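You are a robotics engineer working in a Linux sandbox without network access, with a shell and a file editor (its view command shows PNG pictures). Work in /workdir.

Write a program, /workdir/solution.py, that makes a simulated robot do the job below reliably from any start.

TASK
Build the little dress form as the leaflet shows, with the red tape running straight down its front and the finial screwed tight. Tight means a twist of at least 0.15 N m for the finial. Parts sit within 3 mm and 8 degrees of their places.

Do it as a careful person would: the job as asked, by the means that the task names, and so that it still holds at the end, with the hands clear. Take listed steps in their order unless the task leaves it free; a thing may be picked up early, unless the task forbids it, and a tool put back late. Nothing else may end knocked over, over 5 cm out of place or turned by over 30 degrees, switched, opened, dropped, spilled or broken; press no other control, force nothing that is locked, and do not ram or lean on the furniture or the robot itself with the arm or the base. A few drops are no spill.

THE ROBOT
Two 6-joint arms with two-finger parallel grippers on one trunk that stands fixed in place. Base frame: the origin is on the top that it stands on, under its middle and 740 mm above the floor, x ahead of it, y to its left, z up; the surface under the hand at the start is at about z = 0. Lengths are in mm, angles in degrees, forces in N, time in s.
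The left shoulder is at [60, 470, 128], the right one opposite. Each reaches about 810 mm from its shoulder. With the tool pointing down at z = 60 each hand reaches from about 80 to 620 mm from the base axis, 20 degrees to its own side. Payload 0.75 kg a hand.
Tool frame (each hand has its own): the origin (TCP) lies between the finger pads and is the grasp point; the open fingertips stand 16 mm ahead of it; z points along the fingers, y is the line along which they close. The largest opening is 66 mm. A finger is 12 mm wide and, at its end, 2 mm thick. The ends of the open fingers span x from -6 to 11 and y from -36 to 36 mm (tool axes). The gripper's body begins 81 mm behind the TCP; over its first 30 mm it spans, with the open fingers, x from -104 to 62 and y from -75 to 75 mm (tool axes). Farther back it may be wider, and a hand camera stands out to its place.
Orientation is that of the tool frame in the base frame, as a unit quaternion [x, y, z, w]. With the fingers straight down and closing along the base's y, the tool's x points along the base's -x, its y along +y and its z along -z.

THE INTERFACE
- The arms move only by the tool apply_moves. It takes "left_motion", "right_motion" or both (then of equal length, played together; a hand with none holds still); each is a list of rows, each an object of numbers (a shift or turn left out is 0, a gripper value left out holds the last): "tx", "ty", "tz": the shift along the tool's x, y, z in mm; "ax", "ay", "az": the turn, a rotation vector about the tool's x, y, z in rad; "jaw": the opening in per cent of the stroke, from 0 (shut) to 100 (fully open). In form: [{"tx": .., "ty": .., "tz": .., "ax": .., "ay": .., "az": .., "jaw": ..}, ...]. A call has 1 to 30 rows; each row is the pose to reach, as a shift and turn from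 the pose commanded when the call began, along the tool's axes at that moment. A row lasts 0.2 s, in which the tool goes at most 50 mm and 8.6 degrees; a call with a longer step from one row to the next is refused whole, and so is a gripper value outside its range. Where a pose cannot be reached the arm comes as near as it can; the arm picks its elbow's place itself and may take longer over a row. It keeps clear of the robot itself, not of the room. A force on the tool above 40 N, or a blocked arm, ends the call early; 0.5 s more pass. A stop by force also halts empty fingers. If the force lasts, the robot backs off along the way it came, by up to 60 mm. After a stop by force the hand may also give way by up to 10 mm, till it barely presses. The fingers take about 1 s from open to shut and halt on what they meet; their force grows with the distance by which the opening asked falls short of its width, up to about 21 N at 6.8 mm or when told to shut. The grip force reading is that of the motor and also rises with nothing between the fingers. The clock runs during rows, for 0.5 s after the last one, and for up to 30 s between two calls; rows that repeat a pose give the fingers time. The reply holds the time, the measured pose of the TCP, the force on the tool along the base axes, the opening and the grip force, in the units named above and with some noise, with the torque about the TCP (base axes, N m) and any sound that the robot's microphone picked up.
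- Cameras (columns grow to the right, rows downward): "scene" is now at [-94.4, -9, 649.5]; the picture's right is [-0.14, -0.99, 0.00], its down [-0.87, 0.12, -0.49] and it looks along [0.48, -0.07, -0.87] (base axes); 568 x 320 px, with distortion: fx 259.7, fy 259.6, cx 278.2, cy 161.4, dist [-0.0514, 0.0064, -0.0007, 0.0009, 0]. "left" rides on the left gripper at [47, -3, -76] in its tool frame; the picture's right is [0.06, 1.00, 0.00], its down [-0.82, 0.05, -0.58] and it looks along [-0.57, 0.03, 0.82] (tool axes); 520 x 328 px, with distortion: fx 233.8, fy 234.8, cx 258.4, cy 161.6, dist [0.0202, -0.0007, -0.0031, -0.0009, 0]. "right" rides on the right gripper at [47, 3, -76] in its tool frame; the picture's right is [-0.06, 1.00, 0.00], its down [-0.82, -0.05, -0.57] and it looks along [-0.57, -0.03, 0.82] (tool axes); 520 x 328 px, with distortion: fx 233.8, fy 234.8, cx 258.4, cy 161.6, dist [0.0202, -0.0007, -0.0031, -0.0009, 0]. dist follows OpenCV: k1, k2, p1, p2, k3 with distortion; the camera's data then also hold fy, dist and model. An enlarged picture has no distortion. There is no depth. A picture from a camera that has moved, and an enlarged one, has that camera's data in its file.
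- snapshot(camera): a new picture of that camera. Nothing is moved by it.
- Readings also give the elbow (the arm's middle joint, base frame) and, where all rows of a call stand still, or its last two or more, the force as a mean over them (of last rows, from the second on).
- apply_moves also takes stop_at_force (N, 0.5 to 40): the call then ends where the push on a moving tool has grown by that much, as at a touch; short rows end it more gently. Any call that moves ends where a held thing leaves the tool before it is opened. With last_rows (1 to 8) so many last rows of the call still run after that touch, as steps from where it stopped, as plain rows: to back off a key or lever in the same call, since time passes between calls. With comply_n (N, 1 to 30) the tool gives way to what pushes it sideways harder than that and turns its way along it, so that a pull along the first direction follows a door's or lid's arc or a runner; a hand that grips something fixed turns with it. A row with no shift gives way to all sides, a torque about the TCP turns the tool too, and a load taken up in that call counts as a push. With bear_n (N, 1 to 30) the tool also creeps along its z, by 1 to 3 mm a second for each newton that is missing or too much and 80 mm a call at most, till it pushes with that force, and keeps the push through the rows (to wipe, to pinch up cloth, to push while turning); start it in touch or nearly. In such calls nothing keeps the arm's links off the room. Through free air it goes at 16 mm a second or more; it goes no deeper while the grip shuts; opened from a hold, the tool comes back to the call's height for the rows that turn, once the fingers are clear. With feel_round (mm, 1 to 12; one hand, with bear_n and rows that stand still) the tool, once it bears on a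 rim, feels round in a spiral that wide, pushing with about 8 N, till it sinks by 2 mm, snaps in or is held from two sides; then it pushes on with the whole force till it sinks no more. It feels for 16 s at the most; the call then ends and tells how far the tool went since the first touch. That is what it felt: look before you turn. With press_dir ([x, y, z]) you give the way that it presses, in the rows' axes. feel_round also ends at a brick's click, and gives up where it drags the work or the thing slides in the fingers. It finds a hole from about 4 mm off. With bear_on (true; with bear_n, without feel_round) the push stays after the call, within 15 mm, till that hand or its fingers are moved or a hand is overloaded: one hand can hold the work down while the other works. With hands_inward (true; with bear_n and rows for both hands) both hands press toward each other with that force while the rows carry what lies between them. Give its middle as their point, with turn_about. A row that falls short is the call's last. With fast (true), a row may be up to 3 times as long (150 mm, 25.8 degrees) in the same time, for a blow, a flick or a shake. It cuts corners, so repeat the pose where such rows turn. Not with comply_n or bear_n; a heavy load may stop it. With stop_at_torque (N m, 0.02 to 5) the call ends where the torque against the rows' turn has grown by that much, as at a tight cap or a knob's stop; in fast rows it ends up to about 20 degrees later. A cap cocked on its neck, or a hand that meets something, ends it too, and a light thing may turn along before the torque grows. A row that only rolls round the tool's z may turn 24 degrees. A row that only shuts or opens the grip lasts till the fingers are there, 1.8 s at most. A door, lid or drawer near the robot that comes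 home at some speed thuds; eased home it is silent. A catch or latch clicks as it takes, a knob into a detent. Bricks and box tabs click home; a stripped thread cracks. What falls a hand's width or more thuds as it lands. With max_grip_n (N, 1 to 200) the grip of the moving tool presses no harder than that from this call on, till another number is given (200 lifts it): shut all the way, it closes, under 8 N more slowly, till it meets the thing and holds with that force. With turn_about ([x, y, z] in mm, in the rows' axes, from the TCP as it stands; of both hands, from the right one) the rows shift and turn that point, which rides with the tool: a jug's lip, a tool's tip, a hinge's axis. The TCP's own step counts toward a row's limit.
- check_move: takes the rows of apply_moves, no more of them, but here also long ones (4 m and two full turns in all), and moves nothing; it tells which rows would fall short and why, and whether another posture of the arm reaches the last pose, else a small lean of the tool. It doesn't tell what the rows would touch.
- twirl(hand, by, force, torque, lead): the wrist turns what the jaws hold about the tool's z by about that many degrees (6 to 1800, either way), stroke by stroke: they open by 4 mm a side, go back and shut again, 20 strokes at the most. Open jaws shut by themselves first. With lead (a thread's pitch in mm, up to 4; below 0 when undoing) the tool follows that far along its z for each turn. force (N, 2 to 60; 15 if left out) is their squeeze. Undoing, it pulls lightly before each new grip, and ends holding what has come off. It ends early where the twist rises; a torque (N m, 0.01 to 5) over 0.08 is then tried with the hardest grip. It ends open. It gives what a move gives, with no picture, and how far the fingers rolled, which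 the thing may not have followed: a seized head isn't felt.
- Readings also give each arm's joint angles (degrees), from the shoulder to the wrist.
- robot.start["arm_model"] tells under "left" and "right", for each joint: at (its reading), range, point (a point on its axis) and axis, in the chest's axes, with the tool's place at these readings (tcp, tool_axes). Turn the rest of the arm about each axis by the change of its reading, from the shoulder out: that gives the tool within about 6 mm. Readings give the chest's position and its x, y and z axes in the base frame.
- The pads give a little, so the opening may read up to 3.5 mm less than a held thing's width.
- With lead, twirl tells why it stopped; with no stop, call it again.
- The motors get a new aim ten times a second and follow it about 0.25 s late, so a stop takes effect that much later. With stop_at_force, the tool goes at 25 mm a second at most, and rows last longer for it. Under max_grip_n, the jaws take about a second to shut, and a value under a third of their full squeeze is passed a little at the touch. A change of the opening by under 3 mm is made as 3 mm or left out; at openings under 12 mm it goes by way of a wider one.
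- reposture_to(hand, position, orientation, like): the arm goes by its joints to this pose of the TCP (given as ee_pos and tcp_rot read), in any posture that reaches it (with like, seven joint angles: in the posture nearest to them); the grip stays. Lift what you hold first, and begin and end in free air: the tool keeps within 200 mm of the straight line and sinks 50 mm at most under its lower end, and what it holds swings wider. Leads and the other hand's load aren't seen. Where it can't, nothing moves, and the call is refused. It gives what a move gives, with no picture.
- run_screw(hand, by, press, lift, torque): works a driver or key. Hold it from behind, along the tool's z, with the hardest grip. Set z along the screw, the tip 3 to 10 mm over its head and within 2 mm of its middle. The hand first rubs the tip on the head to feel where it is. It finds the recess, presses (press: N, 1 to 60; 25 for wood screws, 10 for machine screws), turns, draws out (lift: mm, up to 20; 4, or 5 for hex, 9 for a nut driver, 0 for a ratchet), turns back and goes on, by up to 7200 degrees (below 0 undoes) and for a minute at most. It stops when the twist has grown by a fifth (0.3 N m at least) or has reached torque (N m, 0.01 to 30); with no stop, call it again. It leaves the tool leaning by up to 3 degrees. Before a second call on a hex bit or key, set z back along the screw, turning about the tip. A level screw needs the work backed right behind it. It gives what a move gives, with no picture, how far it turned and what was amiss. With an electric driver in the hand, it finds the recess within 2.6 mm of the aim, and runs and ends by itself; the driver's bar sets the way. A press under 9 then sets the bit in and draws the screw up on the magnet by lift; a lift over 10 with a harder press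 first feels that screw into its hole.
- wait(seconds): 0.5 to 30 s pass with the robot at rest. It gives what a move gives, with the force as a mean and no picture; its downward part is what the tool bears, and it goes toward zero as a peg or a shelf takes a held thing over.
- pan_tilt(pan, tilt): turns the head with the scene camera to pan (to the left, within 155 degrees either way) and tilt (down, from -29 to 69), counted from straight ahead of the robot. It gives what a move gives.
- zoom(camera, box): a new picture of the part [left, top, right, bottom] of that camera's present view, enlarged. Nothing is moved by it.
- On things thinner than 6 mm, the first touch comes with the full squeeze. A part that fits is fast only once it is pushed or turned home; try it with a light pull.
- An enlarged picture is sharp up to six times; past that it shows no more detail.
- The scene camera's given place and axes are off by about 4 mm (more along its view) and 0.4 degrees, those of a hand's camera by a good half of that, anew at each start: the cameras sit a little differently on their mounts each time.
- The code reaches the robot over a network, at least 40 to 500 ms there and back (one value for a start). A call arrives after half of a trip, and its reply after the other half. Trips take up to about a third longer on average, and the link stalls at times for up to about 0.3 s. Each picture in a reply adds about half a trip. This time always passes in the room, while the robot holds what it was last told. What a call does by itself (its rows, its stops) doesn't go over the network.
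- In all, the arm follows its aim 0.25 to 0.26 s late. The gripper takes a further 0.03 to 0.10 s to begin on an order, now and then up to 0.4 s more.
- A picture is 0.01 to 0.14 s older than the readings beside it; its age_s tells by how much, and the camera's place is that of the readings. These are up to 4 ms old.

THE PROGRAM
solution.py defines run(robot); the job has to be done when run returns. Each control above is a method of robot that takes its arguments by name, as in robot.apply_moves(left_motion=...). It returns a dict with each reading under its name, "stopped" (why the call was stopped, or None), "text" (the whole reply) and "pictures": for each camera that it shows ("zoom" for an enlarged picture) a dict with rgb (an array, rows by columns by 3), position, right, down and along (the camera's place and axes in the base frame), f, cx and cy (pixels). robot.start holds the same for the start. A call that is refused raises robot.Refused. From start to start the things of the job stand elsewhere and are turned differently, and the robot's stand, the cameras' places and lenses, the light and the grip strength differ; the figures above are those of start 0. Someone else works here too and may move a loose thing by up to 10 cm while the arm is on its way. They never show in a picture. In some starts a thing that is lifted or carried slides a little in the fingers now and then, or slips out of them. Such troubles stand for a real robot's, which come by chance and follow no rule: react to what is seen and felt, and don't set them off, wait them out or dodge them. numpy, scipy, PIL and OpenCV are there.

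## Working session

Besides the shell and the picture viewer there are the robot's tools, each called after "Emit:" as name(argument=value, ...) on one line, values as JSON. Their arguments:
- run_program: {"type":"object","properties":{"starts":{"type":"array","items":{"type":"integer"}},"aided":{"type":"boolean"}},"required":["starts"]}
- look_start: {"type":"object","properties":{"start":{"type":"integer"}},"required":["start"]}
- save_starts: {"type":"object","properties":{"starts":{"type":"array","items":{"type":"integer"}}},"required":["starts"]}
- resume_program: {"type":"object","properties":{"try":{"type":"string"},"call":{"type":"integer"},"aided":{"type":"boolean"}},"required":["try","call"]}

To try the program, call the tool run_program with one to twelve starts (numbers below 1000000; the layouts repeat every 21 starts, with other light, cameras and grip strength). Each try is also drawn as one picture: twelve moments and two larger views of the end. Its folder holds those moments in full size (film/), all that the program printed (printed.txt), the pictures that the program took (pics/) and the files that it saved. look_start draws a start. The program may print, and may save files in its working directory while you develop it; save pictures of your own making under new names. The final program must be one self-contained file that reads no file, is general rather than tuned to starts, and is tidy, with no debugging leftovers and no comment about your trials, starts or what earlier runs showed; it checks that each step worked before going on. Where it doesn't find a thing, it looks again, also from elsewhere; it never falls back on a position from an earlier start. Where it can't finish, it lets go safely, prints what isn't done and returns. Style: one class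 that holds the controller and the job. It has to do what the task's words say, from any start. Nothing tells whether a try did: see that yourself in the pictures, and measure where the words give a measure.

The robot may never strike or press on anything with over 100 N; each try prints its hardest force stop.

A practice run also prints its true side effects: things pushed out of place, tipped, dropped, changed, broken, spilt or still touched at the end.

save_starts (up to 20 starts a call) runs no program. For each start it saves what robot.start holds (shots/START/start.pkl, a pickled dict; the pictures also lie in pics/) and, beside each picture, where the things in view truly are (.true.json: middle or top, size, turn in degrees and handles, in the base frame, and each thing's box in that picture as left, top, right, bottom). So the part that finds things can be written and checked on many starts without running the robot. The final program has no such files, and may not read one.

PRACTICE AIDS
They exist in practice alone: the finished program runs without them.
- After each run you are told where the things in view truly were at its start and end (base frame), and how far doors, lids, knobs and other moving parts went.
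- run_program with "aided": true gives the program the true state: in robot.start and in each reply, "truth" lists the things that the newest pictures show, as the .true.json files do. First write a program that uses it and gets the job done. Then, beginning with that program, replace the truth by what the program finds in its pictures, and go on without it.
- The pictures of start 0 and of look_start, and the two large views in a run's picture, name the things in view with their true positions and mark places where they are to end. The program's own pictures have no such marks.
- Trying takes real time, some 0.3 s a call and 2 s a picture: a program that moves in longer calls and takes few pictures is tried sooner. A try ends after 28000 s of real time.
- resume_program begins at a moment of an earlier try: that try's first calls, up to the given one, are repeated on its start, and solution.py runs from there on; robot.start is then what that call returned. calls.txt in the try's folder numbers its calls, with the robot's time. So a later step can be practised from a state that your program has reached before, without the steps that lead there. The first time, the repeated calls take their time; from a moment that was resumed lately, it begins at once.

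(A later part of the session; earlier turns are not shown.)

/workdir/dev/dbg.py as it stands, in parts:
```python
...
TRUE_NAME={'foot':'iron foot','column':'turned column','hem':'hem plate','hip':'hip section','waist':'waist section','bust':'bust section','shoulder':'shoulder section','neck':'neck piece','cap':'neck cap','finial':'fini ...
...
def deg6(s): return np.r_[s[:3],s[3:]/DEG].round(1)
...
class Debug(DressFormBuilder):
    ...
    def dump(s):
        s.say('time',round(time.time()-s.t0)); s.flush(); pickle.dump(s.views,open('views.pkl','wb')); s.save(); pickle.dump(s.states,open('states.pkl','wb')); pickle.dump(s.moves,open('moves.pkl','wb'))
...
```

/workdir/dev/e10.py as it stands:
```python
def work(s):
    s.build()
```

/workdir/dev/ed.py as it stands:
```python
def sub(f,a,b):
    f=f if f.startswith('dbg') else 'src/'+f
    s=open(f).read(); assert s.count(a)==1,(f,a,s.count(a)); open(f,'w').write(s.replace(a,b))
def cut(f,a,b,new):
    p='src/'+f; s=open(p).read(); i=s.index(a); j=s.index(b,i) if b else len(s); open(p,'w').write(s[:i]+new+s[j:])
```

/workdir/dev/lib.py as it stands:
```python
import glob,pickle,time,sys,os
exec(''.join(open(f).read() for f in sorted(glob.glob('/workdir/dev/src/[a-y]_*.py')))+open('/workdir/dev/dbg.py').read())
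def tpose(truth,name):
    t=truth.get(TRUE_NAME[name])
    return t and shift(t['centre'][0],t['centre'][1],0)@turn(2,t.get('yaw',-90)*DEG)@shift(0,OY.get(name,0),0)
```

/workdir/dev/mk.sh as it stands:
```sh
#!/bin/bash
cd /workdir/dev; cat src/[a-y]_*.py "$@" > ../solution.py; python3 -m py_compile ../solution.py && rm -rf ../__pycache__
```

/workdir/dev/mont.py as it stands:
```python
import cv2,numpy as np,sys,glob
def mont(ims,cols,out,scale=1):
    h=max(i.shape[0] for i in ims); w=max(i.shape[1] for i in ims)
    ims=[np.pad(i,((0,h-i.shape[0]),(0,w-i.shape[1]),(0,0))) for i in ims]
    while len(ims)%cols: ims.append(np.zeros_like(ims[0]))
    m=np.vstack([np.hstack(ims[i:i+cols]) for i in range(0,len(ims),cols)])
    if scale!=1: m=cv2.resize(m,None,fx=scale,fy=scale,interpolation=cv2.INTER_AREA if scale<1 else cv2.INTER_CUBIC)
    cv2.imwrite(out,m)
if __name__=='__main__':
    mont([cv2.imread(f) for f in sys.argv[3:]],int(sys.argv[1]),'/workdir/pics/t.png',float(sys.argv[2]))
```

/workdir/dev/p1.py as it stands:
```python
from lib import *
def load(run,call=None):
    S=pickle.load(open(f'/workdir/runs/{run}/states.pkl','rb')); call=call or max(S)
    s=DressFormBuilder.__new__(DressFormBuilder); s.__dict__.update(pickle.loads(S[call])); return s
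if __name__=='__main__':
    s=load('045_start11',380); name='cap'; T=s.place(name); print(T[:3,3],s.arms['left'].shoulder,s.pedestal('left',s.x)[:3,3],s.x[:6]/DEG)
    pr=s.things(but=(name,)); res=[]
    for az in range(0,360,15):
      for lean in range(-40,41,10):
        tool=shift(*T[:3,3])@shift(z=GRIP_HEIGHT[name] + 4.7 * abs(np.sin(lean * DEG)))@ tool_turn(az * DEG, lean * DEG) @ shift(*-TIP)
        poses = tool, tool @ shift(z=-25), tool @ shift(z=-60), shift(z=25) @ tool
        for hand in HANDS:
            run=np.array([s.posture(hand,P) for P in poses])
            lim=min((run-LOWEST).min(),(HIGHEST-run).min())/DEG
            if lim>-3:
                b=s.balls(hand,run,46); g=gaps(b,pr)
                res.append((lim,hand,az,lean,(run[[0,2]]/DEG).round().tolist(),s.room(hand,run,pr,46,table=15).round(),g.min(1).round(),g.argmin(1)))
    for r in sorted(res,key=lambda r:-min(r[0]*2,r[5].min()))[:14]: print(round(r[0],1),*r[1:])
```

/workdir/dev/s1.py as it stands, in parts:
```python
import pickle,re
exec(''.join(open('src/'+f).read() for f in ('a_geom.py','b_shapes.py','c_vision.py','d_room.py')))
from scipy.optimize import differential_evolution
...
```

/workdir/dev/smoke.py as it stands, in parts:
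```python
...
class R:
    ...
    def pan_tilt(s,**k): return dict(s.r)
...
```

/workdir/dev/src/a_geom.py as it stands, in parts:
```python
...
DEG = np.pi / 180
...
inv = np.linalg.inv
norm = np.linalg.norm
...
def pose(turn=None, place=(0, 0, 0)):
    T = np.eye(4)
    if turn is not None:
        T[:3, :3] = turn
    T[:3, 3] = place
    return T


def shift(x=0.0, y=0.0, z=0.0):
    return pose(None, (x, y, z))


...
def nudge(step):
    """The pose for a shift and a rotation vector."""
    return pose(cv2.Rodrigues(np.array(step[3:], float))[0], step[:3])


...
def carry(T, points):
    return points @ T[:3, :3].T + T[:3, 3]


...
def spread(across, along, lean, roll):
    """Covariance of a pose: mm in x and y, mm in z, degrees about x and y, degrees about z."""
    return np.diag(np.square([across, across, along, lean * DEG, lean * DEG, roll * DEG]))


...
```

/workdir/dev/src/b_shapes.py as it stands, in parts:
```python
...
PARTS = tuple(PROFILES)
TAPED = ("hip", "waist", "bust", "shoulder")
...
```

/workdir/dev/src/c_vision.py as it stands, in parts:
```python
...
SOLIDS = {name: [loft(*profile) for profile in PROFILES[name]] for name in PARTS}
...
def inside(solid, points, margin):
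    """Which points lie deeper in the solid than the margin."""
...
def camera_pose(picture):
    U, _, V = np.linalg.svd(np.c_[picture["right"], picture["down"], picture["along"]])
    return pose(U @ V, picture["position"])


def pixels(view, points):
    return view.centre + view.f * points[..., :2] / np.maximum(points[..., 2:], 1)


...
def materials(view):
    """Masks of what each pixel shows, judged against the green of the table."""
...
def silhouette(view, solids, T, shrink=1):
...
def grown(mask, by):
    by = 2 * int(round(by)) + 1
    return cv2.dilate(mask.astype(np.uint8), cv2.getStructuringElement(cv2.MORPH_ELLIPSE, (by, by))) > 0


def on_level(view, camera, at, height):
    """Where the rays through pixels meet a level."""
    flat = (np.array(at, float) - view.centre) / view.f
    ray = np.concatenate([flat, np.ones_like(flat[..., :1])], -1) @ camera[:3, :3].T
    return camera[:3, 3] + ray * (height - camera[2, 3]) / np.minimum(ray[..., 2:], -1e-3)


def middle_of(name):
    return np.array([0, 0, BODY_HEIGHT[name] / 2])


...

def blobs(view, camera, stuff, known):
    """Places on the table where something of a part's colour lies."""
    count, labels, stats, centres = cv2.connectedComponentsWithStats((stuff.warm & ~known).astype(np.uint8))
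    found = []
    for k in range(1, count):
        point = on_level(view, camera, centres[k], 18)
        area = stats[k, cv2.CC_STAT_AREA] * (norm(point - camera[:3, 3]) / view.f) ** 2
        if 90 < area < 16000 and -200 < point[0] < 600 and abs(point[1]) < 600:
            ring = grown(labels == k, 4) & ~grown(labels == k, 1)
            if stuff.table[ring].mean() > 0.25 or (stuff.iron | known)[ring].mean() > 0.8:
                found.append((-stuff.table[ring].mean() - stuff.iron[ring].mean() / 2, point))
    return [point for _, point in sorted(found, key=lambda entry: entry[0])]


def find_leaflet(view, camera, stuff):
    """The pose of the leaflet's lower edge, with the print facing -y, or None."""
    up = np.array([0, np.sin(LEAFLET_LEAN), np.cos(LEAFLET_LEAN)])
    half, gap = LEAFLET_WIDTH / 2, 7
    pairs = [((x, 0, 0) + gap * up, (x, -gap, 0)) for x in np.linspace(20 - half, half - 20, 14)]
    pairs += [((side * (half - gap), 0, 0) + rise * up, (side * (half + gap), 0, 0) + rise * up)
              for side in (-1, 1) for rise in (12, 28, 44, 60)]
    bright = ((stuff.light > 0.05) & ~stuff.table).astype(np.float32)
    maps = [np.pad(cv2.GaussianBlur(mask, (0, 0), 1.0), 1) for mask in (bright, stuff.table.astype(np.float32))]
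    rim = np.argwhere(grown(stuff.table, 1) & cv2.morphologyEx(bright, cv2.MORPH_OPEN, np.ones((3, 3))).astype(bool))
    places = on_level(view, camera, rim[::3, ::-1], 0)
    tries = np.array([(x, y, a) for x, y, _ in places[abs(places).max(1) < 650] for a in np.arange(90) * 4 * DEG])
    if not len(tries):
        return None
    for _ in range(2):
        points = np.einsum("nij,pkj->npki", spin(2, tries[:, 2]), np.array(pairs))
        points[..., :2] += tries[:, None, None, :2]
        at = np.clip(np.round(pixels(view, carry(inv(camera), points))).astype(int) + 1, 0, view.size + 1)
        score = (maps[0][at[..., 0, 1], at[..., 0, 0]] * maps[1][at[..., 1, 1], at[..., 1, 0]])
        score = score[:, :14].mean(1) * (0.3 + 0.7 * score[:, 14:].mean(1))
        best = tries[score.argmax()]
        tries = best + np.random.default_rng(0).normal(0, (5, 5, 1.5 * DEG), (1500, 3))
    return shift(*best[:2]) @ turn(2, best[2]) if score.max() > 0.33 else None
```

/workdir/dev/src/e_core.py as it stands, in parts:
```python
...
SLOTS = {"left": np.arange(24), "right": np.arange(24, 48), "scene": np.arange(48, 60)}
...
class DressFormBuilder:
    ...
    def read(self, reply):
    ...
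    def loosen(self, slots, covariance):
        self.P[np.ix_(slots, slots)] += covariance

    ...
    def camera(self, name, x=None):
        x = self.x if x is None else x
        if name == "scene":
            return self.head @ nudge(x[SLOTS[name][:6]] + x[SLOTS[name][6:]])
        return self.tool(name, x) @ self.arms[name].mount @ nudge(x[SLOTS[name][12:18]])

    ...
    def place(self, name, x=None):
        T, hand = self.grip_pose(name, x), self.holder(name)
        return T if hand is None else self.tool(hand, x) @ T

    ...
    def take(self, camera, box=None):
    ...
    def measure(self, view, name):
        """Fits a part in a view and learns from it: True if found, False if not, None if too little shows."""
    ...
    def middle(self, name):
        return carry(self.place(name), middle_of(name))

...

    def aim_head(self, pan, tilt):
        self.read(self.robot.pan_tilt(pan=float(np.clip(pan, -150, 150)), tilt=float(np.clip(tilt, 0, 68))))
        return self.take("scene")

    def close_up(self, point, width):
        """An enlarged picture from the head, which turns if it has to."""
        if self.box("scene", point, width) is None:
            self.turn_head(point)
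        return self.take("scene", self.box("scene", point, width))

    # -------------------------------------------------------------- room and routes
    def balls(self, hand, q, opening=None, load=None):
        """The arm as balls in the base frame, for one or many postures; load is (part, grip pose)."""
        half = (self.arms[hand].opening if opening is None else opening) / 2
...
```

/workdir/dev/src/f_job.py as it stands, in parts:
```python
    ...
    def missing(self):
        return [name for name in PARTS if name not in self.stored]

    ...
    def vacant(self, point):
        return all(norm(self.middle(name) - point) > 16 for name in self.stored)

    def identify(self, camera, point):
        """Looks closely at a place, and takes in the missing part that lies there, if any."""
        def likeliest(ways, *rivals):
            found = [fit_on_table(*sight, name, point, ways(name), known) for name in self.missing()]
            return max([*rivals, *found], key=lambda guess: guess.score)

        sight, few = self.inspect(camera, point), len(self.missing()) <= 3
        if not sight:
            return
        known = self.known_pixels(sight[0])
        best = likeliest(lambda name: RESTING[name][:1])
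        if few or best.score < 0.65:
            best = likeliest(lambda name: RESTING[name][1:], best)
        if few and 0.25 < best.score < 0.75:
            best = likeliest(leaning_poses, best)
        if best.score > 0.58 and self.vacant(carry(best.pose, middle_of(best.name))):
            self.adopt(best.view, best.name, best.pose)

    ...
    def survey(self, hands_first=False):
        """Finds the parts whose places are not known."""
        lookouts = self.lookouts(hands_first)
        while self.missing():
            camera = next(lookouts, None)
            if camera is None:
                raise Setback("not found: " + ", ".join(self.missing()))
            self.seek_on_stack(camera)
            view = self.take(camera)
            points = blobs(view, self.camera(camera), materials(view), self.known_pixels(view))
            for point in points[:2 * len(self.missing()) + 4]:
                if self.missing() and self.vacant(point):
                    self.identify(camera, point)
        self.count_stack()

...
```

```bash
cd /workdir/dev; ls ../runs/059_start352/pics | head -4; cat > h1.py <<'E'
from lib import *
import json
from scipy.optimize import least_squares
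TR={'foot':(130,100),'neck':(111,5),'cap':(-73,194),'finial':(126,307),'bust':(206+0.44,274+2.77),'shoulder':(194+.57,-130-.82),'waist':(46.3,-243)}
for run in sys.argv[1:]:
    vs=pickle.load(open(f'/workdir/runs/{run}/views.pkl','rb'))
    js=sorted(glob.glob(f'/workdir/runs/{run}/pics/*.png'),key=lambda f:int(os.path.basename(f).split('_')[0])); js=[f for f in js if not os.path.basename(f).startswith('000')]
    print(run,len(vs),len(js)); D=[]
    for v,f in zip(vs,js):
        if v.camera!='scene' or v.call>440: continue
        j=json.load(open(f[:-4]+'.json'))
        if not D and v.n==0: print(str(j)[:400])
        try: H=camera_pose(j)
        except Exception as e: print(e); break
        for ft in v.fits:
            if ft.name in TR and ft.share>0.6 and v.f>500: D.append((H,ft.pose[:3,3],np.array([*TR[ft.name],0.]),ft.name,ft.surprise))
    pickle.dump(D,open(f'/tmp/{run}.pkl','wb'))
E
python3 h1.py 059_start352 059_start373 059_start331
```

```text
000_left.json
000_left.png
000_right.json
000_right.png
059_start352 390 390
{'position': [-81.8, -0.0, 662.5], 'right': [0.0004, -1.0, 0.0], 'down': [-0.7668, -0.0003, -0.6419], 'along': [0.6419, 0.0003, -0.7668], 'f': 286.8, 'cx': 278.2, 'cy': 161.4, 'fy': 286.8, 'dist': [-0.0514, 0.0064, -0.0007, 0.0009, 0], 'model': 'radial', 'age_s': 0.04}
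059_start373 353 353
{'position': [-82.3, -0.1, 663.1], 'right': [-0.0011, -1.0, 0.0], 'down': [-0.7666, 0.0008, -0.6421], 'along': [0.6421, -0.0007, -0.7666], 'f': 272.0, 'cx': 278.2, 'cy': 161.4, 'fy': 272.0, 'dist': [-0.0514, 0.0064, -0.0007, 0.0009, 0], 'model': 'radial', 'age_s': 0.125}
059_start331 334 334
{'position': [-82.3, -0.1, 663.0], 'right': [-0.0015, -1.0, 0.0], 'down': [-0.767, 0.0012, -0.6416], 'along': [0.6416, -0.001, -0.767], 'f': 249.3, 'cx': 278.2, 'cy': 161.4, 'fy': 249.3, 'dist': [-0.0514, 0.0064, -0.0007, 0.0009, 0], 'model': 'radial', 'age_s': 0.041}
```

```bash
cd /workdir/dev; cat > h2.py <<'E'
from lib import *
import json
from scipy.optimize import least_squares
def data(run,last):
    vs=pickle.load(open(f'/workdir/runs/{run}/views.pkl','rb')); S=pickle.load(open(f'/workdir/runs/{run}/states.pkl','rb'))
    tr=pickle.loads(S[sorted(S)[1]])['truth']
    js=sorted(glob.glob(f'/workdir/runs/{run}/pics/*.png'),key=lambda f:int(os.path.basename(f).split('_')[0]))[3:]; D=[]
    for v,f in zip(vs,js):
        if v.camera!='scene' or v.call>last or v.f<500: continue
        H=camera_pose(json.load(open(f[:-4]+'.json')))
        for ft in v.fits:
            T=tpose(tr,ft.name)
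            if ft.share>0.7 and norm(carry(H,ft.pose[:3,3])-T[:3,3])<25: D.append((H,ft.pose[:3,3],T[:3,3],ft.name,round(np.arctan2(H[1,2],H[0,2])/DEG)))
    return D
def res(p,D,mode):
    out=[]
    for H,m,t,_,_ in D:
        C=H@nudge(p[:6]*('c' in mode))
        if 'b' in mode: C=shift(*p[6:9])@C
        if 'r' in mode: C[:3,:3]=nudge(np.r_[0,0,0,p[9:]])[:3,:3]@C[:3,:3]
        e=carry(inv(C),t); out.append((e/norm(e)-m/norm(m))[:2]*norm(e))
    return np.r_[np.ravel(out),p/np.array([6,6,8,.01,.01,.01]*2)*0.4]
if __name__=='__main__':
  for run in sys.argv[1:]:
    D=data(run,440); print(run,len(D),sorted({d[4] for d in D}))
    for pan in sorted({d[4] for d in D}):
        e=[on_level(Record(centre=0,f=1),d[0],d[1][:2]/d[1][2],0)[:2]-d[2][:2] for d in D if d[4]==pan]; print('  pan',pan,len(e),np.mean(e,0),np.std(e,0),end=';')
    print()
    for mode in ('c','br','cb','cbr'):
        r=least_squares(res,np.zeros(12),args=(D,mode),x_scale=[1,1,1,.002,.002,.002]*2); print('  ',mode,np.sqrt(np.mean(r.fun[:-12]**2)).round(2),deg6(r.x[:6]),deg6(r.x[6:]))
E
python3 h2.py 059_start352 059_start373 059_start331
```

```text
059_start352 26 [0, 2, 19, 20, 100]
  pan 0 9 [-9.31 -1.46] [2.11 3.49];  pan 2 4 [-9.07  1.17] [2.06 2.04];  pan 19 7 [-8.29 -1.94] [1.85 3.28];  pan 20 3 [-6.96 -2.27] [0.13 0.03];  pan 100 3 [-6.02 -5.68] [1.22 1.54];
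   c 0.4 [ -1.7  -1.9 -10.9   0.6   0.2   0.2] [0. 0. 0. 0. 0. 0.]
   br 1.19 [0. 0. 0. 0. 0. 0.] [ 3.1 -0.5 12.   0.1 -0.1 -0.1]
   cb 0.23 [  0.5  -0.1 -11.3   0.7  -0.    0.2] [ 1.4  0.3 -0.8  0.   0.   0. ]
   cbr 0.22 [  0.6  -0.8 -11.1   0.6  -0.1   0.1] [-0.   1.  -1.  -0.1 -0.1 -0.1]
059_start373 30 [-38, 0, 1, 19, 47, 100]
  pan -38 7 [ 3.15 11.38] [1.52 2.28];  pan 0 9 [-4.12  8.09] [1.09 2.03];  pan 1 7 [-4.95  7.36] [1.11 1.48];  pan 19 4 [-7.26  4.93] [0.09 0.02];  pan 47 2 [-10.05  -0.69] [0.1  0.76];  pan 100 1 [-3.52 -8.77] [0. 0.];
   c 0.41 [ 2.   1.3  8.   0.4  0.4 -0.3] [0. 0. 0. 0. 0. 0.]
   br 3.72 [0. 0. 0. 0. 0. 0.] [11.2 -2.3  0.3 -0.4  0.6  0.1]
   cb 0.23 [ 2.3 -2.3  6.5  0.3  0.4 -0.3] [-1.2  0.5 -1.5  0.   0.   0. ]
   cbr 0.22 [ 2.6 -3.1  6.8  0.2  0.4 -0.3] [-3.7  1.8 -2.3 -0.1 -0.2 -0. ]
059_start331 23 [-50, 0, 100]
  pan -50 2 [-2.85  0.37] [0.14 0.05];  pan 0 10 [-2.63 -2.24] [0.36 0.82];  pan 100 11 [ 2.16 -4.09] [0.21 0.4 ];
   c 0.5 [-2.7 -3.3  2.4 -0.1  0.  -0.2] [0. 0. 0. 0. 0. 0.]
   br 1.59 [0. 0. 0. 0. 0. 0.] [10.7  2.6  1.9 -0.   0.8  0.2]
   cb 0.22 [-1.8  1.8  4.6  0.3  0.1 -0.1] [0.6 1.5 1.7 0.  0.  0. ]
   cbr 0.22 [-1.6  1.5  4.3  0.2  0.  -0.1] [-1.1  2.   0.8 -0.  -0.1 -0. ]
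```

```bash
cd /workdir/dev; cat > h3.py <<'E'
from p1 import *
for run in sys.argv[1:]:
    S=sorted(pickle.load(open(f'/workdir/runs/{run}/states.pkl','rb')))
    for c in (S[1],S[2],S[4],S[-1]):
        s=load(run,c); i=SLOTS['scene'][:6]
        print(run,c,deg6(s.x[i]),(np.sqrt(np.diag(s.P))[i]/[1,1,1,DEG,DEG,DEG]),s.place('foot')[:3,3].round(1),np.sqrt(np.diag(s.P))[SLOTS['foot'][:2]].round(1),s.x[6:9].round(),s.x[30:33].round())
E
python3 h3.py 059_start352 059_start373 059_start331; grep -E '^   \[' ../runs/059_start331/log.txt | grep scene | sed -n '1,60p' | awk 'NF>5||/:/' | cut -c4-130 | tail -n 16
```

```text
059_start352 89 [ -2.5   0.3 -13.2   0.2  -0.1   0. ] [1.87 1.6  0.76 0.1  0.14 0.26] [122.6 104.    0.1] [2.  1.5] [-1. -3.  1.] [-0.  6.  1.]
059_start352 130 [ -2.6   0.4 -13.2   0.2  -0.1   0. ] [1.87 1.6  0.76 0.1  0.14 0.26] [122.4 104.    0.2] [2.1 1.5] [-1. -3.  2.] [-0.  6.  0.]
059_start352 163 [ -1.2  -1.9 -11.4   0.3  -0.2  -0.1] [1.07 1.03 0.48 0.08 0.13 0.26] [126.3 100.5   0.2] [1.5 0.9] [ 2. -4.  2.] [4. 6. 0.]
059_start352 951 [ -0.5  -1.9 -11.    0.4  -0.1   0.1] [0.76 0.73 0.32 0.06 0.09 0.17] [126.6 101.1   0.3] [0.9 0.5] [ 4. -6.  1.] [ 3.  5. -1.]
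059_start373 82 [ 0.   0.3  4.2 -0.1  0.4 -0.2] [2.9  2.79 1.27 0.11 0.14 0.27] [124.  102.4   0.2] [3.1 3.1] [-1. -5.  2.] [-0.  5.  1.]
059_start373 86 [ 0.   0.3  4.2 -0.1  0.4 -0.2] [2.9  2.79 1.27 0.11 0.14 0.27] [124.  102.4   0.2] [3.1 3.1] [-1. -5.  2.] [-0.  5.  1.]
059_start373 233 [ 2.  -6.6  7.2 -0.1  0.4 -0.3] [1.18 1.04 0.45 0.08 0.13 0.25] [131.5 100.1   0.2] [1.4 0.8] [ 6. -7.  2.] [7. 3. 1.]
059_start373 891 [ 2.1 -5.1  7.4  0.   0.4 -0.2] [0.68 0.67 0.29 0.05 0.08 0.15] [131.7  99.8   0.2] [0.9 0.4] [ 9. -7.  0.] [7. 3. 0.]
059_start331 82 [-4.2  3.  -0.  -0.1  0.  -0.1] [1.76 1.57 0.73 0.1  0.14 0.26] [122.9 101.6   0.2] [1.9 1.4] [-0. -6.  2.] [-0.  4.  2.]
059_start331 125 [-4.3  3.1 -0.  -0.1  0.  -0.1] [1.76 1.57 0.73 0.1  0.14 0.26] [122.8 101.4   0.2] [2.  1.5] [-0. -6.  2.] [-0.  4.  2.]
059_start331 333 [-3.5 -0.3  1.7 -0.1 -0.2 -0.5] [1.09 1.1  0.5  0.09 0.13 0.22] [126.   99.    0.7] [1.9 1.7] [ 1. -5.  1.] [7. 6. 2.]
059_start331 1018 [-2.3  0.1  2.3  0.  -0.  -0.1] [0.76 0.73 0.32 0.06 0.09 0.17] [126.8  99.9   0.2] [1.2 0.9] [ 5. -7.  0.] [ 4.  3. -0.]
[155] v 74 scene hem hem:0.03/4/inf hem:0.08/10/inf column:0.35/22/inf column:0.61/38/22 foot:0.34/77/inf foot:0.84/157/37
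[166] v 76 scene hem hem:0.90/48/59 hem:0.27/15/inf column:0.80/36/5 foot:0.71/157/57 foot:0.74/167/34
[169] v 78 scene hem hem:0.08/6/inf hem:0.09/7/inf foot:0.66/148/54 foot:0.74/150/40
[180] v 80 scene hem hem:0.08/5/inf hem:0.11/7/inf foot:0.48/112/inf foot:0.71/154/39
[183] v 82 scene hem hem:0.30/16/inf hem:0.22/11/inf column:0.52/14/inf foot:0.24/59/inf foot:0.37/100/inf
[193] v 84 scene hem hem:0.13/11/inf hem:0.19/13/inf column:0.67/31/2 foot:0.20/42/inf foot:0.69/157/40
[203] v 86 scene hem hem:0.14/14/inf hem:0.17/15/inf column:0.75/36/1 foot:0.24/57/inf foot:0.26/72/inf
[213] v 88 scene hem hem:0.16/19/inf hem:0.21/20/inf column:0.78/40/1 foot:0.23/53/inf foot:0.29/83/inf
[223] v 90 scene hem hem:0.25/11/inf hem:0.28/12/inf column:0.71/39/1 foot:0.14/26/inf foot:0.66/163/44
[233] v 92 scene hem hem:0.39/28/inf hem:0.31/20/inf column:0.76/34/0 foot:0.14/27/inf foot:0.43/105/inf
[243] v 94 scene hem hem:0.20/12/inf hem:0.24/17/inf column:0.71/37/1 foot:0.20/49/inf foot:0.47/114/inf
[254] v 96 scene hem hem:0.21/13/inf hem:0.23/12/inf column:0.75/44/1 foot:0.14/29/inf foot:0.36/88/inf
[265] v 98 scene hem hem:0.27/19/inf hem:0.19/14/inf column:0.89/34/0 foot:0.13/26/inf foot:0.35/83/inf
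[275] v 100 scene hem hem:0.18/10/inf hem:0.24/12/inf column:0.77/44/1 foot:0.16/33/inf foot:0.35/86/inf
[285] v 102 scene hem hem:0.33/23/inf hem:0.24/13/inf column:0.76/37/1 foot:0.13/25/inf foot:0.32/76/inf
[295] v 104 scene hem hem:0.37/23/inf hem:0.42/24/inf column:0.75/41/1 foot:0.12/25/inf foot:0.24/45/inf
```

```bash
cd /workdir/dev; for r in 352 373; do echo == $r; grep -E 'cap' ../runs/059_start$r/log.txt | grep -E 'adopt cap|TRACK cap|identify v[0-9]* \[ ?-[5-9][0-9]\. +(1[7-9]|2[01])' | cut -c1-130 | head -12; done; grep -E 'cap:' ../runs/059_start352/log.txt | grep ' v ' | head -12 | sed 's/ [a-z]*:[^ ]*\( .*\)\?\(cap:\)/ \2/' | cut -c1-90
```

```text
== 352
[54] adopt cap [ 59.4 273.9  12.6 105.8  12. ] ([-73.0, 194.0, 5.0], -123.0, 0)
[162] TRACK cap scene False  v81
[396] adopt cap [-78.8 198.    4.5   0.    0. ] ([-73.0, 194.0, 5.0], -123.0, 0)
[396] identify v277 [-70. 193.] cap:0.68/1.0 cap:0.65/1.0 cap:0.64/1.0 cap:0.63/1.0
== 373
[50] adopt cap [ 63.3 268.4  12.2 -25.1  59.9] ([-73.0, 194.0, 5.0], -123.0, 0)
[98] TRACK cap scene False  v63
[310] adopt cap [-74.1 198.2   4.5  -0.    0. ] ([-73.0, 194.0, 5.0], -123.0, 0)
[310] identify v235 [-60. 177.] cap:0.78/1.0 cap:0.39/0.2 cap:0.36/0.2 cap:0.35/0.2
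   [54] v 43 scene  cap:1.00/27/3
   [56] v 44 left cal cap:0.80/22/3 finial:0.85/45/2 neck:0.94/19/2
   [68] v 49 left cal cap:0.41/14/inf
   [162] v 81 scene recover cap:0.00/0/inf
   [396] v 277 left recover cap:0.75/70/0
   [698] v 348 left cap cap:0.93/54/5
   [700] v 349 left cap cap:0.87/65/4
   [702] v 350 left cap cap:0.82/77/1
   [709] v 351 left cap cap:0.90/54/3
   [713] v 352 left cap cap:0.95/58/1 neck:0.46/11/inf shoulder:0.86/30/1 bust:0.96/23/1 f
   [716] v 354 left cap cap:0.91/51/1 neck:0.56/15/1 shoulder:0.82/27/6 bust:0.93/21/2 foo
   [732] v 356 left cap cap:0.91/35/1
```

```bash
cd /workdir/dev; cat > h4.py <<'E'
from lib import *
from mont import mont
ims=[]
for run in sys.argv[1:]:
    vs=pickle.load(open(f'/workdir/runs/{run}/views.pkl','rb')); seen=set()
    for v in vs:
        if v.camera!='scene' or v.f>400: continue
        pan=round(np.arctan2(v.cam0[1,2],v.cam0[0,2])/DEG/10),round(v.cam0[2,2],1)
        at=pixels(v,carry(inv(v.cam0),np.array([-77,197,5.])))
        if pan in seen or (at<0).any() or (at>v.size).any(): continue
        seen.add(pan)
        rgb=cv2.imdecode(v.jpg,1); v.image=cv2.GaussianBlur(rgb.astype(np.float32),(0,0),0.8); st=materials(v)
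        B=blobs(v,v.cam0,st,np.zeros(v.size[::-1],bool))
        print(run,v.n,pan,at.round(),len(B),[k for k,b in enumerate(B) if norm(b[:2]-(-77,197))<30])
        x,y=at.astype(int)+40; pad=lambda a:np.pad(a,((40,40),(40,40),(0,0)))[y-30:y+30,x-30:x+30]
        ims.append(np.vstack([pad(rgb[:,:,::-1]),pad(np.uint8(np.dstack([st.iron,st.table,st.warm])*200))]))
mont(ims,len(ims),'/workdir/pics/t.png',2.5)
E
python3 h4.py 059_start352 059_start373 059_start331
```

```text
059_start352 1 (0, -0.9) [184. 265.] 17 []
059_start352 27 (4, -0.9) [235. 249.] 10 []
059_start352 41 (10, -0.9) [330. 219.] 10 []
059_start352 205 (2, -0.9) [206. 273.] 11 []
059_start373 1 (0, -0.9) [189. 259.] 16 []
059_start373 23 (4, -0.9) [233. 244.] 10 []
059_start373 36 (10, -0.9) [326. 215.] 6 []
059_start373 175 (5, -0.8) [240. 298.] 8 []
059_start373 241 (2, -0.9) [201. 277.] 17 [5]
059_start331 1 (0, -0.9) [196. 250.] 17 []
059_start331 24 (4, -0.9) [239. 237.] 12 []
059_start331 35 (10, -0.9) [323. 210.] 13 []
059_start331 116 (5, -0.9) [256. 242.] 14 []
059_start331 220 (2, -0.9) [212. 274.] 17 [4]
```

View /workdir/pics/t.png

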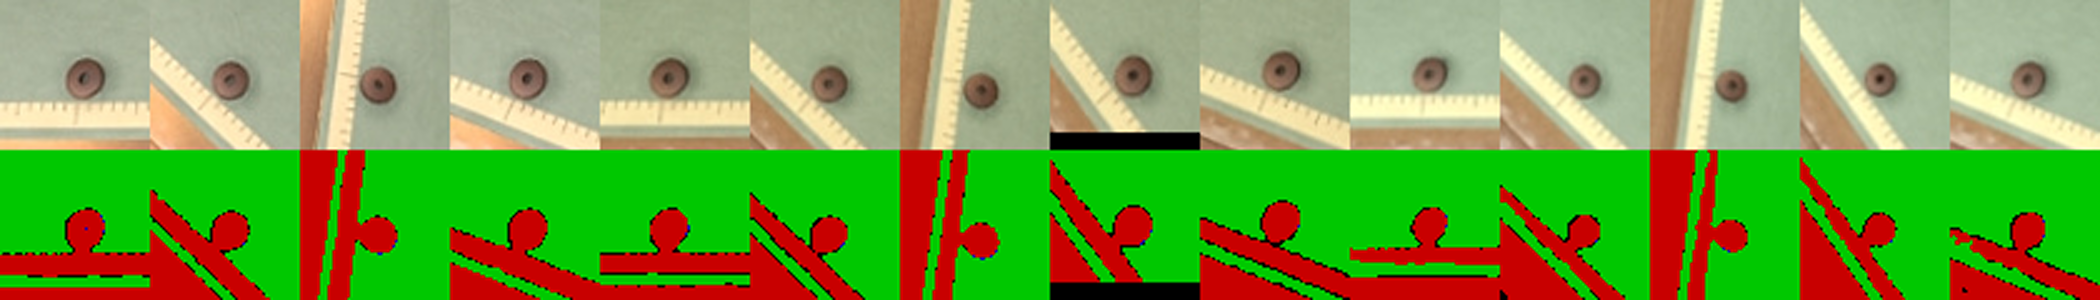

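```bash
cd /workdir/dev; cat > h5.py <<'E'
from p1 import *
for run in sys.argv[1:]:
    vs=pickle.load(open(f'/workdir/runs/{run}/views.pkl','rb')); S=sorted(pickle.load(open(f'/workdir/runs/{run}/states.pkl','rb'))); s=load(run,S[1])
    v=vs[1]; rgb=cv2.imdecode(v.jpg,1); v.image=cv2.GaussianBlur(rgb.astype(np.float32),(0,0),0.8); st=materials(v)
    r,g,b=np.moveaxis(np.log(v.image+4),-1,0); blue=b-g-np.median((b-g)[st.table])
    P=on_level(v,v.cam0,np.dstack(np.meshgrid(*map(np.arange,v.size))),0)
    ruler=(abs(P[...,0]+107)<14)&(abs(P[...,1])<330)&st.warm&(st.light>0)
    out=[]
    for n in TAPED+('neck',):
        m=(silhouette(v,SOLIDS[n][:1],inv(v.cam0)@s.place(n))>0)&st.warm
        if m.any(): out.append([np.percentile(st.light[m],80),np.percentile(st.red[m],30)])
    print(run[4:],'ruler',ruler.sum(),ruler.any() and np.array([np.percentile(st.light[ruler],20),np.percentile(st.red[ruler],80),np.median(blue[ruler])]),'parts light80',np.max(out,0)[0].round(2),'red30',np.min(out,0)[1].round(2))
E
python3 h5.py 059_start352 059_start373 059_start331 059_start327 056_start2{00,10,14,15,17,18,19} 052_start11{0,3,5,7}
```

```text
start352 ruler 2515 [ 0.34  0.18 -0.06] parts light80 0.14 red30 0.18
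start373 ruler 2167 [ 0.36  0.18 -0.05] parts light80 0.17 red30 0.17
start331 ruler 1781 [ 0.34  0.18 -0.05] parts light80 0.13 red30 0.17
start327 ruler 423 [ 0.01  0.37 -0.13] parts light80 0.19 red30 0.18
start200 ruler 1513 [ 0.16  0.35 -0.18] parts light80 0.38 red30 0.17
start210 ruler 6 [ 0.    0.35 -0.14] parts light80 0.2 red30 0.18
start214 ruler 119 [ 0.    0.34 -0.13] parts light80 0.14 red30 0.17
start215 ruler 0 False parts light80 0.2 red30 0.18
start217 ruler 0 False parts light80 0.14 red30 0.17
start218 ruler 96 [ 0.    0.39 -0.19] parts light80 0.19 red30 0.15
start219 ruler 983 [ 0.02  0.35 -0.19] parts light80 0.32 red30 0.16
start110 ruler 1162 [ 0.07  0.36 -0.17] parts light80 0.19 red30 0.18
start113 ruler 99 [ 0.01  0.41 -0.15] parts light80 0.18 red30 0.17
start115 ruler 1046 [ 0.05  0.35 -0.12] parts light80 0.15 red30 0.15
start117 ruler 650 [ 0.01  0.35 -0.12] parts light80 0.23 red30 0.18
```

```bash
cd /workdir/dev; python3 - <<'E'
from ed import *
cut('c_vision.py','def blobs(','def find_leaflet','''def blobs(view, camera, stuff, known):
    """Places on the table where something of a part's colour lies; other patches are searched for darker ones."""
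    found, left = [], stuff.warm & ~known
    for brightest, width in ((np.inf, 1), (0.2, 3), (-0.25, 3)):
        mask = np.uint8(left & (stuff.light < brightest))
        mask = cv2.morphologyEx(mask, cv2.MORPH_OPEN, np.ones((width, width)))
        count, labels, stats, centres = cv2.connectedComponentsWithStats(mask)
        for k in range(1, count):
            point = on_level(view, camera, centres[k], 18)
            area = stats[k, cv2.CC_STAT_AREA] * (norm(point - camera[:3, 3]) / view.f) ** 2
            if 90 * width < area < 16000 and -200 < point[0] < 600 and abs(point[1]) < 600:
                ring = grown(labels == k, 4) & ~grown(labels == k, 1)
                length = norm(stats[k, 2:4]) * norm(point - camera[:3, 3]) / view.f
                if stuff.table[ring].mean() > 0.25 or (stuff.iron | known)[ring].mean() > 0.8:
                    found.append((-stuff.table[ring].mean() - stuff.iron[ring].mean() / 2, point))
                    left = left & ((labels != k) | (length > 150))
    return [point for _, point in sorted(found, key=lambda entry: entry[0])]


''')
sub('e_core.py','''    def aim_head(self, pan, tilt):
        self.read(self.robot.pan_tilt(pan=float(np.clip(pan, -150, 150)), tilt=float(np.clip(tilt, 0, 68))))
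        return self.take("scene")
''','''    def aim_head(self, pan, tilt):
        """Turns the head and gives its view. What was learnt of its errors then holds less: the foot renews it."""
        before = self.head
        self.read(self.robot.pan_tilt(pan=float(np.clip(pan, -150, 150)), tilt=float(np.clip(tilt, 0, 68))))
        view = self.take("scene")
        if "foot" in self.stored:
            swing = norm((self.head - before)[:3, :3]) / np.sqrt(2)
            self.loosen(SLOTS["scene"][:6], swing ** 2 * spread(4, 1.5, 0.1, 0.1))
            box = self.box("scene", self.middle("foot"), 150)
            if box:
                self.measure(self.take("scene", box), "foot")
        return view
''')
sub('f_job.py','''    def identify(self, camera, point):''','''    def overlaps(self, name, T):
        """Whether a part at pose T would reach into one that is known."""
        return any(inside(SOLIDS[other][0], carry(inv(self.place(other)) @ T, SOLIDS[name][0].points), 3).mean() > 0.04
                   for other in self.stored)

    def identify(self, camera, point):''')
sub('f_job.py','''if best.score > 0.58 and self.vacant(carry(best.pose, middle_of(best.name))):''','''if best.score > 0.58 and not self.overlaps(best.name, best.pose):''')
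E
grep -n -A3 'def find_leaflet' src/c_vision.py | head; python3 h4.py 059_start352 059_start373 059_start331; cat > h6.py <<'E'
from p1 import *
for run,c in(('059_start352',89),('059_start373',82)):
    s=load(run,c); T=s.place('cap'); print([inside(SOLIDS['column'][0], carry(inv(s.place('column')) @ T, SOLIDS['cap'][0].points), m).mean().round(2) for m in (1,2,3,4)],T[:3,3])
for run in ('056_start200','056_start210','056_start214','056_start215','056_start217','056_start218','056_start219','049_start19'):
    v=pickle.load(open(f'/workdir/runs/{run}/views.pkl','rb'))[1]; rgb=cv2.imdecode(v.jpg,1); v.image=cv2.GaussianBlur(rgb.astype(np.float32),(0,0),0.8); t=time.time()
    B=blobs(v,v.cam0,materials(v),np.zeros(v.size[::-1],bool)); print(run,round(time.time()-t,2),len(B),[tuple(b[:2].astype(int)) for b in B[8:]])
E
python3 h6.py
```

```text
455:def find_leaflet(view, camera, stuff):
456-    """The pose of the leaflet's lower edge, with the print facing -y, or None."""
457-    up = np.array([0, np.sin(LEAFLET_LEAN), np.cos(LEAFLET_LEAN)])
458-    half, gap = LEAFLET_WIDTH / 2, 7
059_start352 1 (0, -0.9) [184. 265.] 18 [9]
059_start352 27 (4, -0.9) [235. 249.] 12 [7]
059_start352 41 (10, -0.9) [330. 219.] 12 [4]
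059_start352 205 (2, -0.9) [206. 273.] 12 [7]
059_start373 1 (0, -0.9) [189. 259.] 21 [10]
059_start373 23 (4, -0.9) [233. 244.] 13 [8]
059_start373 36 (10, -0.9) [326. 215.] 10 [6]
059_start373 175 (5, -0.8) [240. 298.] 11 [7]
059_start373 241 (2, -0.9) [201. 277.] 19 [5, 7]
059_start331 1 (0, -0.9) [196. 250.] 21 [9]
059_start331 24 (4, -0.9) [239. 237.] 13 [8]
059_start331 35 (10, -0.9) [323. 210.] 19 [6]
059_start331 116 (5, -0.9) [256. 242.] 16 [7]
059_start331 220 (2, -0.9) [212. 274.] 21 [4, 6]
[0.26, 0.23, 0.21, 0.19] [ 53.72 270.3   14.9 ]
[0.11, 0.08, 0.06, 0.04] [ 66.52 271.58  10.11]
056_start200 0.04 21 [(366, -88), (308, 376), (108, 349), (-50, 558), (-50, 389), (-50, -394), (186, 101), (-90, -445), (-121, -449), (484, 220), (-6, -464), (-60, -451), (-21, -445)]
056_start210 0.03 16 [(104, -292), (-59, -207), (-58, 226), (99, -590), (-60, -391), (178, 6), (-117, -436), (-58, 415)]
056_start214 0.04 25 [(-47, 280), (362, -173), (-51, 240), (-49, 142), (-50, 65), (-50, -402), (79, 493), (-52, 401), (185, 50), (-12, -461), (-22, 442), (97, 518), (-121, -451), (61, 409), (86, 415), (-101, 444), (-119, 441)]
056_start215 0.04 26 [(189, -279), (-46, 218), (-46, -217), (-47, -534), (-44, -398), (-46, 400), (106, 431), (190, -49), (12, -495), (-37, -442), (-84, 439), (-35, 443), (0, -464), (-116, 444), (-14, -437), (120, -442), (-14, 436), (-117, -444)]
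056_start217 0.04 20 [(126, 152), (-53, -219), (-51, 216), (-54, -534), (-49, 397), (-52, -399), (182, -50), (-10, -457), (-81, 441), (-55, 438), (-25, 447), (-117, 444)]
056_start218 0.05 34 [(336, -396), (341, 61), (-52, -280), (-51, 41), (-51, -51), (-54, -545), (-51, -404), (101, -516), (116, -500), (113, -559), (90, -533), (186, -52), (108, 455), (90, 415), (67, -496), (60, -411), (57, 416), (-74, -448), (-13, -465), (-85, 443), (-57, 435), (-64, 451), (-112, 447), (-37, 444), (-22, 436), (-20, 455)]
056_start219 0.04 22 [(-52, 247), (-52, 109), (291, 192), (409, -188), (-53, 404), (146, -445), (-55, -386), (182, 60), (82, -489), (104, -431), (-87, -432), (-87, -432), (-88, -432), (-18, -436)]
049_start19 0.03 18 [(187, 229), (-125, 457), (-129, -451), (35, 504), (21, 434), (7, -467), (36, 510), (36, 510), (127, 48), (53, -513)]
```

```bash
cd /workdir/dev; python3 - <<'E'
from ed import *
cut('c_vision.py','def blobs(','def find_leaflet','''def blobs(view, camera, stuff, known):
    """Places on the table with a patch of a part's colour, the compact and free-standing ones first.

    A patch that cannot be one part is searched for darker patches.
    """
    found, left = [], stuff.warm & ~known
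    for brightest, width in ((np.inf, 1), (0.2, 3), (-0.25, 3)):
        mask = np.uint8(left & (stuff.light < brightest))
        mask = cv2.morphologyEx(mask, cv2.MORPH_OPEN, np.ones((width, width)))
        count, labels, stats, centres = cv2.connectedComponentsWithStats(mask)
        for k in range(1, count):
            point = on_level(view, camera, centres[k], 18)
            pixel = norm(point - camera[:3, 3]) / view.f
            area, length = stats[k, cv2.CC_STAT_AREA] * pixel ** 2, norm(stats[k, 2:4]) * pixel
            if 90 * width < area < 16000 and -200 < point[0] < 600 and abs(point[1]) < 600:
                ring = grown(labels == k, 4) & ~grown(labels == k, 1)
                if stuff.table[ring].mean() > 0.25 or (stuff.iron | known)[ring].mean() > 0.8:
                    free = stuff.table[ring].mean() + stuff.iron[ring].mean() / 2
                    found.append((free * min(5 * area / length ** 2, 1), point))
                    left = left & ((labels != k) | (length > 150))
    return [point for _, point in sorted(found, key=lambda entry: -entry[0])]


''')
E
cat > h6.py <<'E'
from p1 import *
for d in sorted(glob.glob('/workdir/runs/059_*')+glob.glob('/workdir/runs/056_*')+glob.glob('/workdir/runs/049_*')+glob.glob('/workdir/runs/052_*')):
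    if not os.path.exists(d+'/states.pkl'): continue
    S=pickle.load(open(d+'/states.pkl','rb')); tr=pickle.loads(S[sorted(S)[1]])['truth']
    v=pickle.load(open(d+'/views.pkl','rb')); v=[w for w in v[1:12] if w.f<400 and abs(w.cam0[1,2])<.05][-1]; rgb=cv2.imdecode(v.jpg,1); v.image=cv2.GaussianBlur(rgb.astype(np.float32),(0,0),0.8); t=time.time()
    B=np.array(blobs(v,v.cam0,materials(v),np.zeros(v.size[::-1],bool))); r={}
    for n in PARTS:
        k=np.flatnonzero(norm(B[:,:2]-tr[TRUE_NAME[n]]['centre'][:2],axis=1)<28); r[n]=k[0] if len(k) else 99
    print(d[14:].replace('_start',':'),len(B),r['foot'],{n:k for n,k in r.items() if k>10 and n!='foot'},end=' | ')
E
python3 h6.py
```

```text
049:10 27 15 {} | 049:11 17 11 {} | 049:13 15 12 {} | 049:14 18 11 {} | 049:15 19 12 {} | 049:17 19 14 {} | 049:18 30 17 {} | 049:19 20 13 {} | 049:4 21 10 {} | 049:5 18 12 {} | 049:7 14 11 {} | 049:8 25 14 {} | 052:110 17 11 {} | 052:113 30 15 {} | 052:115 27 12 {} | 052:117 25 12 {} | 052:118 18 13 {} | 052:119 18 11 {} | 052:120 26 12 {} | 052:123 31 17 {} | 056:200 21 16 {} | 056:210 18 11 {} | 056:214 26 15 {} | 056:215 24 14 {} | 056:217 18 12 {} | 056:218 39 19 {} | 056:219 22 14 {} | 059:327 21 11 {} | 059:331 21 13 {} | 059:352 21 9 {} | 059:373 23 10 {'column': 99} | 
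```

```bash
cd /workdir/dev; python3 - <<'E'
from ed import *
sub('f_job.py','for point in points[:2 * len(self.missing()) + 4]:','for point in points[:2 * len(self.missing()) + (4 if "foot" in self.stored else 16)]:')
E
./mk.sh dbg.py e10.py
```

```text
(no output)
```

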